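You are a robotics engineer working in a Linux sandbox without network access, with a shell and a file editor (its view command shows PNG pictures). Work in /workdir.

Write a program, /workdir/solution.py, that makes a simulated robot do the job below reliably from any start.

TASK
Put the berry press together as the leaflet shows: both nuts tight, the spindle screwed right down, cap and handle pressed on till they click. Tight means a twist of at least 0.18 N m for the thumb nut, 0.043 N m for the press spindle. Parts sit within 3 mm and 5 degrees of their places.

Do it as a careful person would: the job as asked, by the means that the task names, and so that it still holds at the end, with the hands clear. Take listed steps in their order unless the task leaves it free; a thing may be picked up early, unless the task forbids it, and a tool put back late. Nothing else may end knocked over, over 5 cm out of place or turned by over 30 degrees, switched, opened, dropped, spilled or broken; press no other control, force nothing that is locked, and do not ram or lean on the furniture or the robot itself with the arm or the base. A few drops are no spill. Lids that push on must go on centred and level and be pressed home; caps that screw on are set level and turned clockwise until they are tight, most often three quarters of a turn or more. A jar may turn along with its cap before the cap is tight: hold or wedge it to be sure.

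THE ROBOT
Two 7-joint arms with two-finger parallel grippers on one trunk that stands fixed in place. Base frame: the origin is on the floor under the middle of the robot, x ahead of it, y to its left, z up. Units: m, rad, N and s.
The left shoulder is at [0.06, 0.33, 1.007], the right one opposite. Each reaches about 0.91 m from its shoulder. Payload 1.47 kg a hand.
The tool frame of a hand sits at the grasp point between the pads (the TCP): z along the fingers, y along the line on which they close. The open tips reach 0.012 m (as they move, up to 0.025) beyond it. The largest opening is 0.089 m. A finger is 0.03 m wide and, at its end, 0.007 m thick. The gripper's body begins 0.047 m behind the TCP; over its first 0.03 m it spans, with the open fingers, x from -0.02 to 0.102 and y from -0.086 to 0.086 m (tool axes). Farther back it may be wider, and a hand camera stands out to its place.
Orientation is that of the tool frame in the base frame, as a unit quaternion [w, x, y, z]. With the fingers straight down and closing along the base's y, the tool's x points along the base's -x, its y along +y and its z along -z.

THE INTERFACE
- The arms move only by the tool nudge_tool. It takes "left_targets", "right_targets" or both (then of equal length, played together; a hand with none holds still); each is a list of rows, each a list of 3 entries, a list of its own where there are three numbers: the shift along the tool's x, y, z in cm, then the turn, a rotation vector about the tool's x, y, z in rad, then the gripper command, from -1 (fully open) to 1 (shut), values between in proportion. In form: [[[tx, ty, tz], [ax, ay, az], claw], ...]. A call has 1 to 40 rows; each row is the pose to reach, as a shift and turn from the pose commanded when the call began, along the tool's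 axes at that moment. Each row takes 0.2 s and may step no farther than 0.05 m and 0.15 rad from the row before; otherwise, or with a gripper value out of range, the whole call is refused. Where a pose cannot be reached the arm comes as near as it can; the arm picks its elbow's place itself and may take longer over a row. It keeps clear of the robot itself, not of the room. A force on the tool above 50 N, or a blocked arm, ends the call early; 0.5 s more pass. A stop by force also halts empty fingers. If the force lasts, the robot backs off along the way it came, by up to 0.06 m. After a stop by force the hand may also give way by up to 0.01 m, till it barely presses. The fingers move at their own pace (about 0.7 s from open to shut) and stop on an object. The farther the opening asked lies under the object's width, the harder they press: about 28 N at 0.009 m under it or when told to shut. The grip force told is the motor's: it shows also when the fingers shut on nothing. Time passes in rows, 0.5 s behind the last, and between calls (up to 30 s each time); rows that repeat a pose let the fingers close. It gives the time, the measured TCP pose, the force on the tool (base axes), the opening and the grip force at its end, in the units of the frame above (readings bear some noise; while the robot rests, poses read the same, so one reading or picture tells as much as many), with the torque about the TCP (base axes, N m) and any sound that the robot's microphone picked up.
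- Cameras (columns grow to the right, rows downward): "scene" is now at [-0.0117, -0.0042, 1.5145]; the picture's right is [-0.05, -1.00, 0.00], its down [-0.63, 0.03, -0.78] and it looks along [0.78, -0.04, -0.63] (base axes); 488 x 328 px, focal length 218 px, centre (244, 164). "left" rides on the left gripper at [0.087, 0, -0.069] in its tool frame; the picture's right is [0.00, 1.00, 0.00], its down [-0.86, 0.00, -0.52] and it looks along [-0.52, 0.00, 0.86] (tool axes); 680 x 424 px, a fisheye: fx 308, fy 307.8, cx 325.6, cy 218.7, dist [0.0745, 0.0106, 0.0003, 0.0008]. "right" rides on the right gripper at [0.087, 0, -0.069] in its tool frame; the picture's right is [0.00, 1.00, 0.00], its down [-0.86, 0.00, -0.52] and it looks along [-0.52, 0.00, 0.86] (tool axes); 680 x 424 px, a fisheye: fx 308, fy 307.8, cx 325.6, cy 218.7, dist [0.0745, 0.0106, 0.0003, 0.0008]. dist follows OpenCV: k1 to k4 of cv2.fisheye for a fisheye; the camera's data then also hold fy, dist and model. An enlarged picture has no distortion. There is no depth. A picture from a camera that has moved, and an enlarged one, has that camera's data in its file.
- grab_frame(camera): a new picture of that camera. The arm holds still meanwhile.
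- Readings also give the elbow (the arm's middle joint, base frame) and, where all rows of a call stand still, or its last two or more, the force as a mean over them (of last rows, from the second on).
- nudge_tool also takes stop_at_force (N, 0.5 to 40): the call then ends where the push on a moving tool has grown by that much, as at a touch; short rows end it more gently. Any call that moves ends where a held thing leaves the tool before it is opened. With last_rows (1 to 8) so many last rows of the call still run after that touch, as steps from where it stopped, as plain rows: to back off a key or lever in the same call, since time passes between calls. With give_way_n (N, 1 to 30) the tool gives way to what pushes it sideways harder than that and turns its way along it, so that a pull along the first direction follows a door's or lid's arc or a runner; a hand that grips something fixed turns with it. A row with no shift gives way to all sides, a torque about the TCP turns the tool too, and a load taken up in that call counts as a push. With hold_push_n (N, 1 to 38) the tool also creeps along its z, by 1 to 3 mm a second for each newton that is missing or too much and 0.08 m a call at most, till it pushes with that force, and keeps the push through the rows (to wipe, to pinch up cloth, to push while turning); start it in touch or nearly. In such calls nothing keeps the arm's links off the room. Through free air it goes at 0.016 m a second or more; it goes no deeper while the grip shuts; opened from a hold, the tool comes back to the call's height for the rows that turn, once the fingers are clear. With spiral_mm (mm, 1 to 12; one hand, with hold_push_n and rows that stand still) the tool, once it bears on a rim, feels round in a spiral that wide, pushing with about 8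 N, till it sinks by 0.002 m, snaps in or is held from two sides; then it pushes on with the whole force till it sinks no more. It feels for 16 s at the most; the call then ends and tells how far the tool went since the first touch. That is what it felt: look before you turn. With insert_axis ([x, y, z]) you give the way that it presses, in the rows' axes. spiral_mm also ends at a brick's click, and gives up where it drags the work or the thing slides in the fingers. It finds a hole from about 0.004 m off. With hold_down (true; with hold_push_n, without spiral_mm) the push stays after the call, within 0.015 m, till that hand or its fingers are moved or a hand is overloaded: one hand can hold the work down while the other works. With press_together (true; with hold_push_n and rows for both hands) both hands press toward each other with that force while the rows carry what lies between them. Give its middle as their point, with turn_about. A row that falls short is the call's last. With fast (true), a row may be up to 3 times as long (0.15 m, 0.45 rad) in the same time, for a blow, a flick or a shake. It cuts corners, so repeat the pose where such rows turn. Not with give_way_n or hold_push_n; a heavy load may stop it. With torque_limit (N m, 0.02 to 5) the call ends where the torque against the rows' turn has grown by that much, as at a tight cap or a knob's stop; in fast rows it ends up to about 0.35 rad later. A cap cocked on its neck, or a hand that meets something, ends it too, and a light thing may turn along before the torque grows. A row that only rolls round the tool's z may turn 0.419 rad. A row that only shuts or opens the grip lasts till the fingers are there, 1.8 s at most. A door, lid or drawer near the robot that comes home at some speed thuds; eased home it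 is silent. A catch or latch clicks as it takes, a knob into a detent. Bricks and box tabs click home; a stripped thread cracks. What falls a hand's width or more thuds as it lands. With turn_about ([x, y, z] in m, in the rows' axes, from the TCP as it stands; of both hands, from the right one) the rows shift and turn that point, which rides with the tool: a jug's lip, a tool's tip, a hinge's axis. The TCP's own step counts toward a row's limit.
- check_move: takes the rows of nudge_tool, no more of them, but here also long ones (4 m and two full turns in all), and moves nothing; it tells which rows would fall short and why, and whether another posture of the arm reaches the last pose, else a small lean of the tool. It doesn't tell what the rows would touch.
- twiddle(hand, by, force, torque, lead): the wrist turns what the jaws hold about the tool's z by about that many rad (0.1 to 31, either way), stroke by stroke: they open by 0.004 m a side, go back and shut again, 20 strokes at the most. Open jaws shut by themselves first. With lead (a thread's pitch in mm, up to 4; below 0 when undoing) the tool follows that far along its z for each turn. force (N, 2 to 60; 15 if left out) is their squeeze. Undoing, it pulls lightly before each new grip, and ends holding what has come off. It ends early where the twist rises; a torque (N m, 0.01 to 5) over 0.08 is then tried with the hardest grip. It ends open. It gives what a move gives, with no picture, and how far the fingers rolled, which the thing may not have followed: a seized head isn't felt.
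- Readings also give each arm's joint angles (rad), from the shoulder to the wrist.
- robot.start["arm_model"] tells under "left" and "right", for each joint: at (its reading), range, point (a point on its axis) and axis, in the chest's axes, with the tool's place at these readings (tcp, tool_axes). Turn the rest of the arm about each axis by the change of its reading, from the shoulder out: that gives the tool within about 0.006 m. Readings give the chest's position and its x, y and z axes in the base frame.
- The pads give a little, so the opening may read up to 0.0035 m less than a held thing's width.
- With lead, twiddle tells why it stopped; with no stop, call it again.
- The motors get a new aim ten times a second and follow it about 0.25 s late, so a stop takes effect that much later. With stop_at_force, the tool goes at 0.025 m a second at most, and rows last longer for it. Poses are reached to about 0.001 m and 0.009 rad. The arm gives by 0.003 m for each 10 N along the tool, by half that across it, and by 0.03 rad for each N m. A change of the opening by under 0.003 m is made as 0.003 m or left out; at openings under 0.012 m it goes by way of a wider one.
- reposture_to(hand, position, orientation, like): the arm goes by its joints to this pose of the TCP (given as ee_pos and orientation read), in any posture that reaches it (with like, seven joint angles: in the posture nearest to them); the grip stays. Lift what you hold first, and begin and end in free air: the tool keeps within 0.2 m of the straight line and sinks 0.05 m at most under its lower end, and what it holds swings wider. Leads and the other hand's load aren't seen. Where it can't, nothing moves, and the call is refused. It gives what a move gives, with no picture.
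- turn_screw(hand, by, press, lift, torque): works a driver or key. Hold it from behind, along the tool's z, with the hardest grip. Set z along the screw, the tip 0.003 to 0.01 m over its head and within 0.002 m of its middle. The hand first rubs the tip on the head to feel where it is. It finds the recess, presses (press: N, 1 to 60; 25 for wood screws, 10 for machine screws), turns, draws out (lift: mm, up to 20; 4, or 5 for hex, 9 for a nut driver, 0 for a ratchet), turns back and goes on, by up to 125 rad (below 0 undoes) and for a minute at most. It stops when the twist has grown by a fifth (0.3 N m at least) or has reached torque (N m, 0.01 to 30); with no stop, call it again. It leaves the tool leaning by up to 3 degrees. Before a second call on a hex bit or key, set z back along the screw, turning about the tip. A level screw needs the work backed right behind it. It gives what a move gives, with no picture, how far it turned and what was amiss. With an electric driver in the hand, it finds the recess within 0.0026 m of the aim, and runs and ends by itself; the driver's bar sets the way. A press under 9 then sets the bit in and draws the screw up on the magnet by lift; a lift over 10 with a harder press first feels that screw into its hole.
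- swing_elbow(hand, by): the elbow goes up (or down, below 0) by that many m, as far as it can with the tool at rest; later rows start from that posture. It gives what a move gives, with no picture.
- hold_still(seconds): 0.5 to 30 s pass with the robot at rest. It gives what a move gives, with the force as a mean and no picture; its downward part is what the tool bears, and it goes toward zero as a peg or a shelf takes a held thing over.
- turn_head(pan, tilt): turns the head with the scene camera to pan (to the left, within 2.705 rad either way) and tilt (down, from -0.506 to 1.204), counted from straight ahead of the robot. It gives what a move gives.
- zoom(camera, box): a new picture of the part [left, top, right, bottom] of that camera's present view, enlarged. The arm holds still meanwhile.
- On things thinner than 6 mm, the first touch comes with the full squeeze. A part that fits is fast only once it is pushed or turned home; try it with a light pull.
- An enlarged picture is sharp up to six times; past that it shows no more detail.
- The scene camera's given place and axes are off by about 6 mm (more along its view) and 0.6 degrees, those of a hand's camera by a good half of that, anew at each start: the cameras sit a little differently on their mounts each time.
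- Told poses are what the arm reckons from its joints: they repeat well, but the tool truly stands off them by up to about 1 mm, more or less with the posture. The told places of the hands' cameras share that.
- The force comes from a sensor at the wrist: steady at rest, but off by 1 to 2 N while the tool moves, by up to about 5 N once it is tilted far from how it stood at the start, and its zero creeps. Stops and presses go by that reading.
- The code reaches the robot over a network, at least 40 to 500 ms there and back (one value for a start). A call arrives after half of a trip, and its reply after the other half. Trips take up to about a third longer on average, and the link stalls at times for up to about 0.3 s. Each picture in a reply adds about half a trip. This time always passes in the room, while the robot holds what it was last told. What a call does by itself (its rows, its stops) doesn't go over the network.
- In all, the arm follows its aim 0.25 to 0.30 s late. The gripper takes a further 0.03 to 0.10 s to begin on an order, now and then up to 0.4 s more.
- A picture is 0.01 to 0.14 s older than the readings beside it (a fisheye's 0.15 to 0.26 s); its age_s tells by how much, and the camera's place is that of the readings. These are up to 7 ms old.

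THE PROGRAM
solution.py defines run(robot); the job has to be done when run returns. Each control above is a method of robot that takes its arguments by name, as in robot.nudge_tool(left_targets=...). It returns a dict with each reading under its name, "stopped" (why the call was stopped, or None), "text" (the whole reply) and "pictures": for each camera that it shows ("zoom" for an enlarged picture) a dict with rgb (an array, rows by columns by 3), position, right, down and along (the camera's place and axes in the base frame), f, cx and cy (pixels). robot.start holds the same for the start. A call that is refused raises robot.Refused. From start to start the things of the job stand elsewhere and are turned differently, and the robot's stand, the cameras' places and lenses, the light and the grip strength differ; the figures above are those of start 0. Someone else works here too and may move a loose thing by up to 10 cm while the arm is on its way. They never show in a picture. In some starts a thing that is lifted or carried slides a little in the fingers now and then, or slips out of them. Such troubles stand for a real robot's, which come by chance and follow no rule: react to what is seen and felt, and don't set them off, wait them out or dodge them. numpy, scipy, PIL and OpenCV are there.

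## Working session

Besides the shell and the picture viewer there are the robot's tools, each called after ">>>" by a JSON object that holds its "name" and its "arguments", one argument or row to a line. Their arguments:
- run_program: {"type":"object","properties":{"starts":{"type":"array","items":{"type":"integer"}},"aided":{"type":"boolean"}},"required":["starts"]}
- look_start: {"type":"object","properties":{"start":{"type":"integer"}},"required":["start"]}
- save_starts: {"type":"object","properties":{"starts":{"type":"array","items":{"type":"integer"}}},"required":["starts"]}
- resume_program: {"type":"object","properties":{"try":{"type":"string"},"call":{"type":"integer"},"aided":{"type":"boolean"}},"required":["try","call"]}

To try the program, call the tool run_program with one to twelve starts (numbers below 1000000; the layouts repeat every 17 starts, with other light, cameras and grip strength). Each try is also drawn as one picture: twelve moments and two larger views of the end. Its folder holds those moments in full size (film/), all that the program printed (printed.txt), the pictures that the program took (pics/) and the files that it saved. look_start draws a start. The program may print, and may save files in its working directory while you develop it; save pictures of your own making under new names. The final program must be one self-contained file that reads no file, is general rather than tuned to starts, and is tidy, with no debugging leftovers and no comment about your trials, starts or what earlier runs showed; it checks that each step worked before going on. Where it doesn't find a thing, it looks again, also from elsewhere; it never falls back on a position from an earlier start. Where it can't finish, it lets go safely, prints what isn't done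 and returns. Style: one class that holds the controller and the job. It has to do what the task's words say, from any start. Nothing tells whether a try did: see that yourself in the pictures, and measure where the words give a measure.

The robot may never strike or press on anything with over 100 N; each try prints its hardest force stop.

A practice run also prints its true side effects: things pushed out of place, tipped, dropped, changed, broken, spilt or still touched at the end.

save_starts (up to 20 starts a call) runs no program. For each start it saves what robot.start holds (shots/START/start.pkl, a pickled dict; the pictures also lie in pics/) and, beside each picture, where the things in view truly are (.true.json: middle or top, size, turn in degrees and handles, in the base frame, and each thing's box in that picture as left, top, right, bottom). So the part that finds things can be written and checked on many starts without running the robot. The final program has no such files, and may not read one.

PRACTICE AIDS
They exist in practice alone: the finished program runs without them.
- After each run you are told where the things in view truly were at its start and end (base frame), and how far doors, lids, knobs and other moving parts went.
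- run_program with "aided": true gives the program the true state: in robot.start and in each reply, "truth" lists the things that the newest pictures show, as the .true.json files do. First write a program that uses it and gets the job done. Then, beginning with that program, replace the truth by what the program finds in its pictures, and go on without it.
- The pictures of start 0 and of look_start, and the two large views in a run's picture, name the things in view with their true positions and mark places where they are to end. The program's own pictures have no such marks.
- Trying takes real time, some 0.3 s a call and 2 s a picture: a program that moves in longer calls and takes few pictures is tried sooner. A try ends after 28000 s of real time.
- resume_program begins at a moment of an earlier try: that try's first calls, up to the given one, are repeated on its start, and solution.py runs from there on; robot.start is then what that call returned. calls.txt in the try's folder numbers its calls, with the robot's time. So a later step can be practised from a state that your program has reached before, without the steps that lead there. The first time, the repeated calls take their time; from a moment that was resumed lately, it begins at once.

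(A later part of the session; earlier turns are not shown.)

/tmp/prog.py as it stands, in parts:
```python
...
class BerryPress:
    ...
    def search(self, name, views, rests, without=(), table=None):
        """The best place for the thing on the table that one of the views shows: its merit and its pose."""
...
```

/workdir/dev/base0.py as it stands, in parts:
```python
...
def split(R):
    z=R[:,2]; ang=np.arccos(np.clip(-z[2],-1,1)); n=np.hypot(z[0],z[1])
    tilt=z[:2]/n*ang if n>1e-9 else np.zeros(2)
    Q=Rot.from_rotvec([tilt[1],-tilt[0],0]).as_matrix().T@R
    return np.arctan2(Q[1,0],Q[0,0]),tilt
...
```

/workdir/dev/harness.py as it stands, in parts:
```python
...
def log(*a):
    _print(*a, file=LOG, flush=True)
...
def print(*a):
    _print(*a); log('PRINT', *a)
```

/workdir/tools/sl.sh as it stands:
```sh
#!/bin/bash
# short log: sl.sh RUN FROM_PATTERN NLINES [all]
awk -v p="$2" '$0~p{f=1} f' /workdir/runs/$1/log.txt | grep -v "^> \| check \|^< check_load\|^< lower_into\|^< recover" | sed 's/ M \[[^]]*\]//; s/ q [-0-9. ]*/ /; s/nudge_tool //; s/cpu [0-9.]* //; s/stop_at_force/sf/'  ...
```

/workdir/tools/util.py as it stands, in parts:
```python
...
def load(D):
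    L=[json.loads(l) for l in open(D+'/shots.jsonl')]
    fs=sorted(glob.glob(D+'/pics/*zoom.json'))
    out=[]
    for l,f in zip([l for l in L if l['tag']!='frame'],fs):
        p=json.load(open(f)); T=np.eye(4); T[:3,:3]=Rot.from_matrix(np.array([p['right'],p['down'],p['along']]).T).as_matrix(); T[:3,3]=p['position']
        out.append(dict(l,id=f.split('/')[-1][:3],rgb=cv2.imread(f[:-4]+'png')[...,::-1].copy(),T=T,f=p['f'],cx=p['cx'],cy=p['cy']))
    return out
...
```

View /workdir/v/a.png

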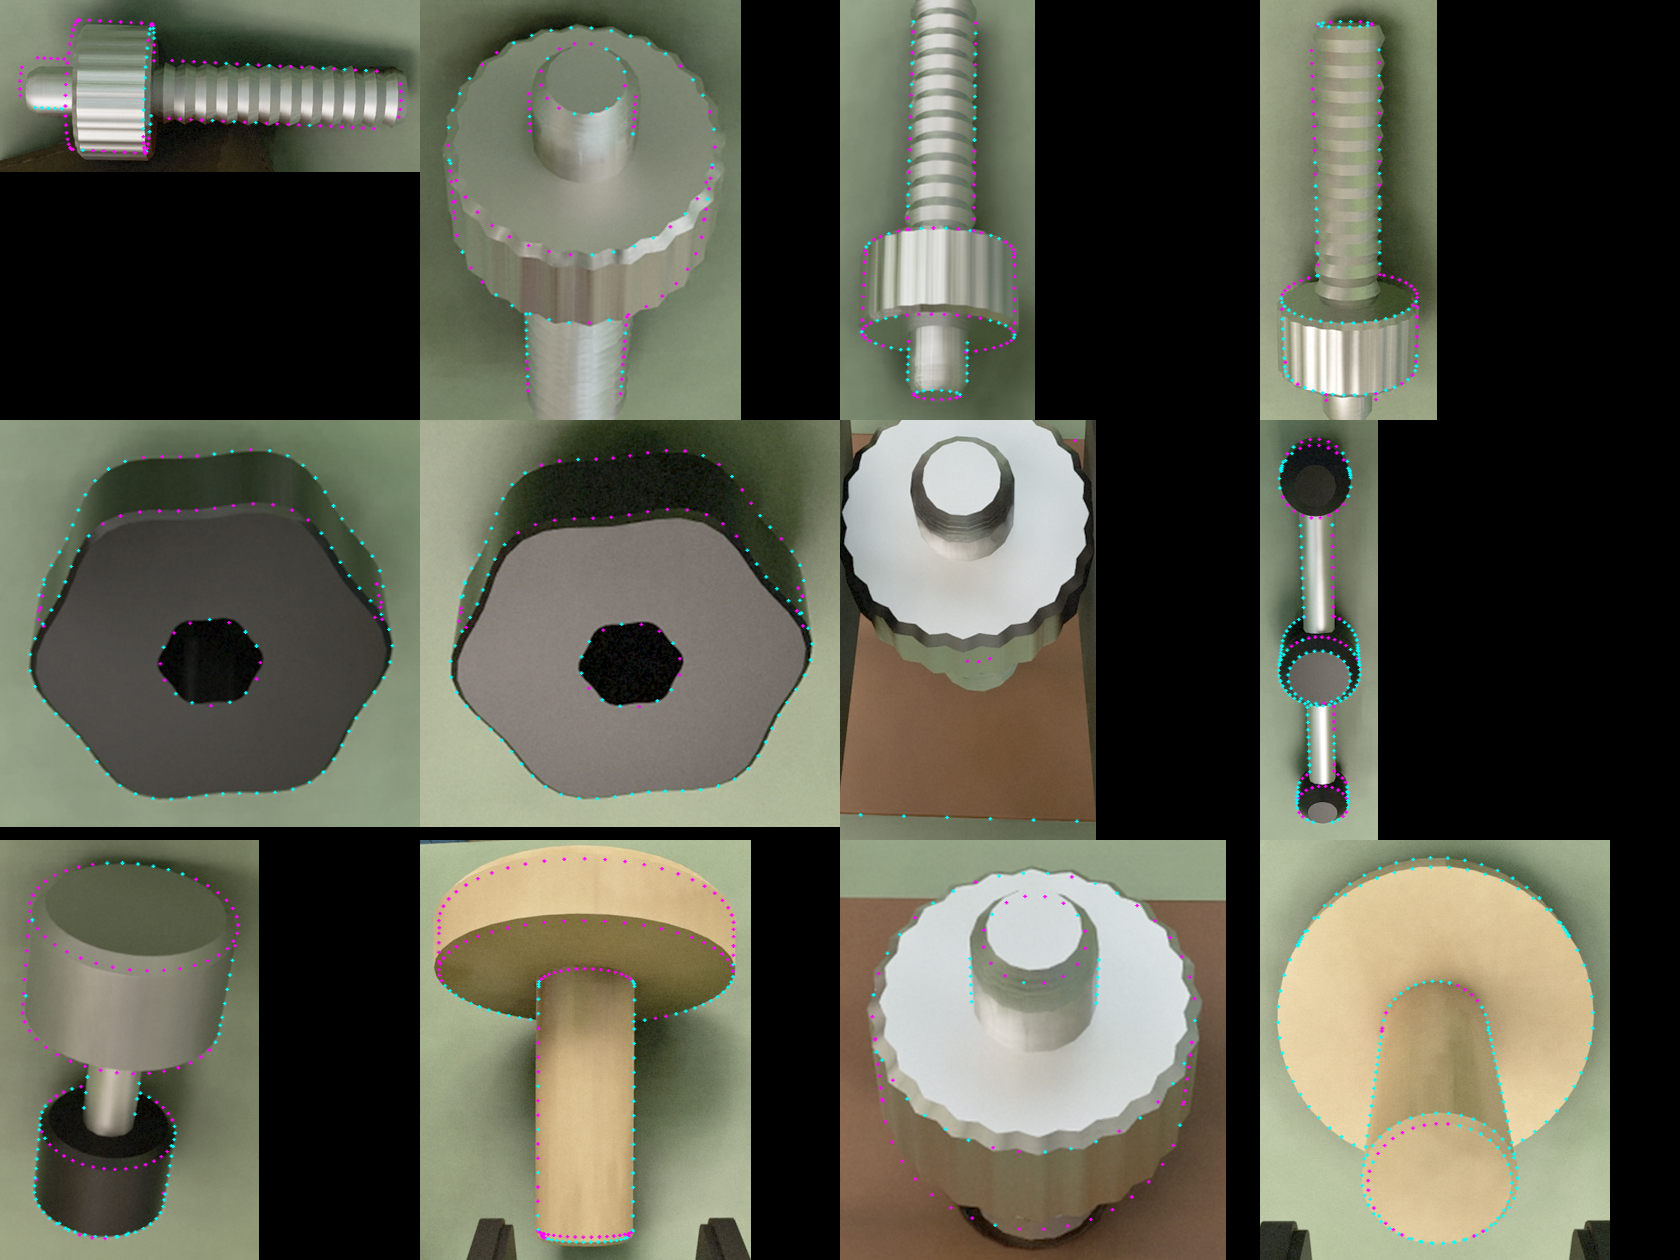

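```bash
cd /workdir; grep -B3 "slipped" runs/0*/log.txt | grep -v "^--" | cut -c1-260 | head -40; grep -l "thud" runs/*/log.txt; python3 - <<'E'
import pickle,numpy as np
s=pickle.load(open('/workdir/shots/0/start.pkl','rb'))
for h in 'left','right':
    print(h,[j['range'] for j in s['arm_model'][h]['joints']] if 'joints' in s['arm_model'][h] else s['arm_model'][h])
import re
for h in 'left','right':
    Q=[]
    for r in '020_start38','020_start35','020_start48':
        for l in open(f'/workdir/runs/{r}/log.txt'):
            if 'spindle on' in l: break
            m=re.search(r'nudge_tool %s .* q ((?:-?[0-9.]+ ?){7})'%h,l)
            if m: Q.append(list(map(float,m.group(1).split())))
    Q=np.array(Q); print(h,len(Q)); print(np.percentile(Q,[0,2,50,98,100],axis=0))
E
```

```text
runs/020_start35/log.txt-> lower_into pan 0.091
runs/020_start35/log.txt-  #258 t=532 nudge_tool left n=23  pos [552.4, 336.8, 1088.7] F [0.0, -0.1, 0.2] M [0.0, 0.0, 0.01] op 0.0 q 0.1 0.0 -0.1 1.6 0.0 1.4 0.1 STOP row 12 (left hand): the held thing left the tool
runs/020_start35/log.txt-     extra {'heard': 'thud'}
runs/020_start35/log.txt:< lower_into FAILED RuntimeError('the ram slipped out of the fingers')
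runs/020_start35/log.txt:PRINT Trouble: the ram slipped out of the fingers
runs/020_start48/log.txt-  #496 t=1264 nudge_tool right n=2  pos [528.9, -152.7, 769.9] F [0.5, -0.5, 0.4] M [0.1, 0.09, 0.01] op 25.3 q 0.2 0.4 0.1 2.1 -0.1 0.6 -0.1
runs/020_start48/log.txt-< take cpu 0.6  held [54.25 -0.00 27.41 | -0.00 -100.00 -0.00]
runs/020_start48/log.txt-  #497 t=1267 nudge_tool right n=9 {'stop_at_force': 18} pos [528.3, -152.0, 809.8] F [0.6, -0.5, -0.1] M [0.09, 0.1, 0.01] op 0.0 q 0.2 0.3 0.1 2.1 -0.1 0.7 -0.1 STOP row 9 (right hand): the held thing left the tool
runs/020_start48/log.txt:< stage FAILED RuntimeError('the spindle slipped out of the fingers')
runs/020_start48/log.txt:PRINT Trouble: the spindle slipped out of the fingers
runs/020_start63/log.txt-> lower_into pan 0.015
runs/020_start63/log.txt-  #54 t=122 nudge_tool right n=17  pos [489.5, -86.7, 937.8] F [-0.1, 0.2, -0.2] M [-0.01, -0.03, 0.0] op 0.0 q 0.2 0.1 0.3 2.0 -0.0 1.0 -0.1 STOP row 11 (right hand): the held thing left the tool
runs/020_start63/log.txt-     extra {'heard': 'thud'}
runs/020_start63/log.txt:< lower_into FAILED RuntimeError('the sieve slipped out of the fingers')
runs/020_start63/log.txt:PRINT Trouble: the sieve slipped out of the fingers
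runs/020_start35/log.txt
runs/020_start63/log.txt
left {'at': [-1.0081, -0.26896, 0.12008, 2.08549, 0.03281, 1.32296, 2.24257], 'range': [[-3.05433, 3.05433], [-2.02458, 2.05949], [-3.05433, 3.05433], [-0.05236, 3.15905], [-3.05433, 3.05433], [-1.65806, 3.10669], [-3.05433, 3.05433]], 'point': [[0.06, 0.33, 0.0], [0.06, 0.33, 0.0], [0.0185, 0.2641, 0.2825], [0.0506, 0.3033, 0.2963], [0.2707, 0.5768, 0.2875], [0.2707, 0.5768, 0.2875], [0.318, 0.6363, 0.1906]], 'axis': [[0.0, 0.0, -1.0], [-0.8458, 0.5334, 0.0], [0.1417, 0.2248, -0.964], [-0.7781, 0.6273, 0.0319], [-0.6025, -0.7597, 0.2449], [-0.7835, 0.6214, 0.0], [-0.0003, -0.0004, 1.0]], 'slides': [False, False, False, False, False, False, False], 'tcp': [0.318, 0.6364, 0.0408], 'tool_axes': [[-1.0, -0.0012, -0.0003], [-0.0012, 1.0, 0.0004], [0.0003, 0.0004, -1.0]]}
right {'at': [1.03463, -0.41905, -0.37036, 2.06263, -0.148, 1.47253, -2.43107], 'range': [[-3.05433, 3.05433], [-2.02458, 2.05949], [-3.05433, 3.05433], [-0.05236, 3.15905], [-3.05433, 3.05433], [-1.65806, 3.10669], [-3.05433, 3.05433]], 'point': [[0.06, -0.33, 0.0], [0.06, -0.33, 0.0], [-0.0009, -0.4325, 0.2677], [0.0383, -0.4038, 0.2876], [0.3103, -0.1859, 0.3306], [0.3103, -0.1859, 0.3306], [0.368, -0.1363, 0.2336]], 'axis': [[0.0, 0.0, 1.0], [-0.8597, 0.5108, 0.0], [-0.2078, -0.3498, 0.9135], [-0.6325, 0.7605, 0.1473], [0.7559, 0.6475, -0.0972], [-0.6505, 0.7595, 0.0006], [0.0004, 0.001, -1.0]], 'slides': [False, False, False, False, False, False, False], 'tcp': [0.3681, -0.1362, 0.0838], 'tool_axes': [[-1.0, 0.0024, -0.0004], [0.0024, 1.0, 0.001], [0.0004, 0.001, -1.0]]}
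left 534
[[-0.6   -0.8   -2.4    0.6   -0.7   -0.6   -3.1  ]
 [-0.4   -0.3   -1.1    0.8   -0.6   -0.4   -2.1  ]
 [ 0.2    0.5    0.1    1.6   -0.1    1.1   -0.   ]
 [ 1.2    1.1    0.8    2.4    0.634  1.668  1.9  ]
 [ 1.8    1.2    0.9    2.5    0.8    2.3    2.8  ]]
right 279
[[-0.7   -0.7   -0.4    0.7   -0.9    0.    -2.1  ]
 [-0.5   -0.344 -0.4    0.8   -0.7    0.1   -1.3  ]
 [ 0.1    0.6    0.4    1.5   -0.2    1.     0.1  ]
 [ 0.6    1.1    0.844  2.444  0.1    1.6    1.644]
 [ 0.7    1.3    1.     2.6    0.3    1.7    2.2  ]]
```

```bash
cd /workdir; tools/sl.sh 020_start63 "===== put the sieve" 24 all| cut -c1-200; tools/sl.sh 020_start38 "===== screw the nut 2" 14 | cut -c1-200;  tools/sl.sh 020_start48 "===== screw the nut 1" 14 | cut -c1-200; tools/sl.sh 020_start48 "===== put the sieve" 14 | cut -c1-200; tools/sl.sh 020_start48 "===== screw the nut 2" 30 | cut -c1-200
```

```text
===== put the sieve in
  #46 t=110 left n=18  pos [420.5, 462.9, 1096.2] F [-0.2, 0.0, -0.1] op 7.9 
  #48 t=112 right n=7  pos [491.5, -376.7, 853.1] F [0.3, -0.1, 0.0] op 24.9 
  #49 picture 14 right f=1699
    locate sieve 0.77
< locate True sieve [494.2 -380.4 740.0 yaw 0.2 tilt 0.2] d [2.39 -3.02 -0.37 | -0.16 0.16 0.27]
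  #50 t=114 right n=3  pos [494.2, -380.6, 822.7] F [0.3, 0.2, -0.3] op 24.9 
  #51 t=116 right n=7 {'sf': 5} pos [494.8, -381.0, 792.4] F [0.1, -0.1, -0.1] op 24.9 
  #52 t=117 right n=2  pos [494.9, -380.8, 792.4] F [0.0, 0.0, -0.4] op 15.6 
< take  held [-0.49 -0.00 52.36 | -180.00 -0.00 -0.00]
  #53 t=119 right n=9 {'sf': 18} pos [494.5, -380.7, 832.5] F [-0.2, 0.3, -0.2] op 15.6 
  #54 t=122 right n=17  pos [489.5, -86.7, 937.8] F [-0.1, 0.2, -0.2] op 0.0 STOP row 11 (right hand): the held thing left the tool
     extra {'heard': 'thud'}
PRINT Trouble: the sieve slipped out of the fingers
  #55 t=124 right n=2  pos [489.6, -86.9, 937.9] F [-0.2, 0.2, -0.2] op 4.0 
  #56 t=127 right n=11 {'sf': 12} pos [489.4, -86.6, 978.2] F [0.0, 0.1, -0.1] op 4.0 
  #57 t=129 right n=7  pos [410.0, -87.3, 1089.6] F [0.0, 0.0, -0.3] op 88.9 
  #58 picture 15 right f=386
  #59 picture 16 right f=1035
    spot sieve ['0.55', '0.02'] [461.1 -158.5 751.0 yaw 172.9 tilt 96.5]
< look_for  sieve [461.1 -158.5 751.0 yaw 172.9 tilt 96.5] d 
< take  
< take  
  #61 t=134 right n=8  pos [432.7, -154.1, 826.5] F [-0.1, -0.2, 0.0] op 24.9 
===== screw the nut 2 on
  #333 picture 78 right f=1704
    locate nut 2 0.31
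  #335 picture 79 right f=386
  #336 picture 80 right f=1020
    spot nut 2 ['0.74', '0.00'] [654.3 -279.2 740.8 yaw 51.1 tilt 0.1]
< look_for  nut 2 [654.3 -279.2 740.8 yaw 51.1 tilt 0.1] d [0.47 -0.09 1.55 | 0.14 -0.08 -145.93]
< locate False nut 2 [654.3 -279.2 740.8 yaw 51.1 tilt 0.1] d [0.47 -0.09 1.55 | 0.14 -0.08 -145.93]
< take FAILED RuntimeError('the nut 2 has been moved')
PRINT Trouble: the nut 2 has been moved
  #339 picture 81 right f=1706
    locate nut 2 0.72
< locate True nut 2 [655.3 -278.6 740.3 yaw -8.5 tilt 0.1] d [1.03 0.54 -0.45 | 0.00 0.01 0.40]
  #341 t=769 right n=7 {'sf': 5} pos [655.3, -278.6, 768.4] F [-0.5, 0.0, -0.1] op 37.6 
===== screw the nut 1 on
  #331 picture 81 right f=1704
    locate nut 1 0.34
  #333 picture 82 right f=386
  #334 picture 83 right f=1029
    spot nut 1 ['0.70', '0.00'] [626.3 -252.1 740.8 yaw -24.2 tilt 0.0]
< look_for  nut 1 [626.3 -252.1 740.8 yaw -24.2 tilt 0.0] d [1.17 -0.92 0.86 | -0.04 0.00 157.61]
< locate False nut 1 [626.3 -252.1 740.8 yaw -24.2 tilt 0.0] d [1.17 -0.92 0.86 | -0.04 0.00 157.61]
< take FAILED RuntimeError('the nut 1 has been moved')
PRINT Trouble: the nut 1 has been moved
  #337 picture 84 right f=1704
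    locate nut 1 0.67
< locate True nut 1 [628.3 -253.3 740.4 yaw -146.0 tilt 0.0] d [2.02 -1.28 -0.34 | 0.01 0.01 -1.83]
  #339 t=670 right n=6 {'sf': 5} pos [629.2, -254.2, 768.8] F [0.2, -0.3, 0.1] op 36.8 
===== put the sieve in
  #70 picture 18 left f=1699
    locate sieve 0.16
  #73 picture 19 right f=386
  #74 picture 20 right f=1033
    spot sieve ['0.76', '0.00'] [504.1 -100.6 739.4 yaw -0.0 tilt 0.1]
< look_for  sieve [504.1 -100.6 739.4 yaw -0.0 tilt 0.1] d [10.87 -5.40 -0.50 | -0.06 -0.08 44.96]
< locate False sieve [504.1 -100.6 739.4 yaw -0.0 tilt 0.1] d [10.87 -5.40 -0.50 | -0.06 -0.08 44.96]
< take FAILED RuntimeError('the sieve has been moved')
PRINT Trouble: the sieve has been moved
  #77 picture 21 right f=1702
    locate sieve 0.82
< locate True sieve [505.2 -102.4 739.2 yaw 30.1 tilt 0.2] d [1.16 -1.74 -0.17 | -0.12 0.21 0.05]
  #79 t=174 right n=6 {'sf': 5} pos [505.9, -102.0, 792.4] F [0.0, 0.0, -0.1] op 25.0 
===== screw the nut 2 on
< take  
< take  
  #358 picture 88 right f=1695
    locate nut 2 0.70
< locate True nut 2 [796.8 -150.1 739.2 yaw 36.1 tilt 0.1] d [-0.61 1.22 0.64 | -0.01 0.10 0.30]
  #360 t=864 right n=7 {'sf': 5} pos [799.7, -148.2, 771.3] F [0.2, -0.5, 0.2] op 36.8 
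< take  held [-13.73 -0.00 28.59 | -177.27 0.00 -31.26]
  #362 t=868 right n=9 {'sf': 18} pos [798.7, -148.1, 810.5] F [0.3, -0.3, -0.3] op 30.1 
  #364 picture 89 right f=1231
    load 0 [0.17 -0.11 -0.67 | 0.03 -0.30 0.06] 0.54
    load 0.05 [0.08 -0.09 -0.45 | 0.12 -1.07 0.13] 0.54
    load 0.12 [0.47 -0.10 -0.91 | 0.06 -0.39 0.06] 0.54
    load 0.16 [3.02 0.12 1.33 | 0.10 -23.14 0.02] 0.57
    load 0.16 [3.07 0.10 1.28 | 0.06 -22.94 0.08] 0.53
    load 0.16 [0.48 -0.10 -0.93 | 0.04 -0.35 0.04] 0.54
    load 0.16 [0.24 -0.01 -3.29 | -0.01 14.11 -0.06] 0.25
    load 0.16 [2.83 0.13 1.53 | 0.08 -23.22 -0.03] 0.56
    load 0.16 [2.76 0.12 1.59 | 0.09 -23.10 0.02] 0.55
    load 0.16 [-1.53 -0.09 6.82 | 0.15 -3.09 0.11] 0.33
    load 0.16 [-2.52 -0.14 8.28 | 0.06 5.37 0.07] 0.29
    load 0.16 [-2.67 -0.17 8.94 | 0.03 17.54 0.03] 0.21
  #366 t=877 right n=11 {'sf': 3} pos [527.5, -123.3, 770.8] F [0.3, -0.4, 0.4] op 30.1 STOP row 7 (right hand): asked
< let_go  nut 2 [524.9 -124.9 739.2 yaw 30.1 tilt 0.1] d 
< stage  nut 2 [524.9 -124.9 739.9 yaw 30.0 tilt 0.0] d [-272.57 26.49 1.30 | -0.06 0.03 -5.85]
  #372 picture 90 left f=1706
    locate nut 2 0.66
< locate True nut 2 [524.5 -125.3 740.0 yaw -29.1 tilt 0.1] d [-0.36 -0.42 0.08 | 0.04 0.05 0.94]
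  #374 t=893 left n=7 {'sf': 5} pos [524.1, -124.9, 768.3] F [-0.1, 0.6, 0.2] op 37.1 
< take  held [0.58 -0.00 28.63 | -180.00 -0.00 -0.00]
```

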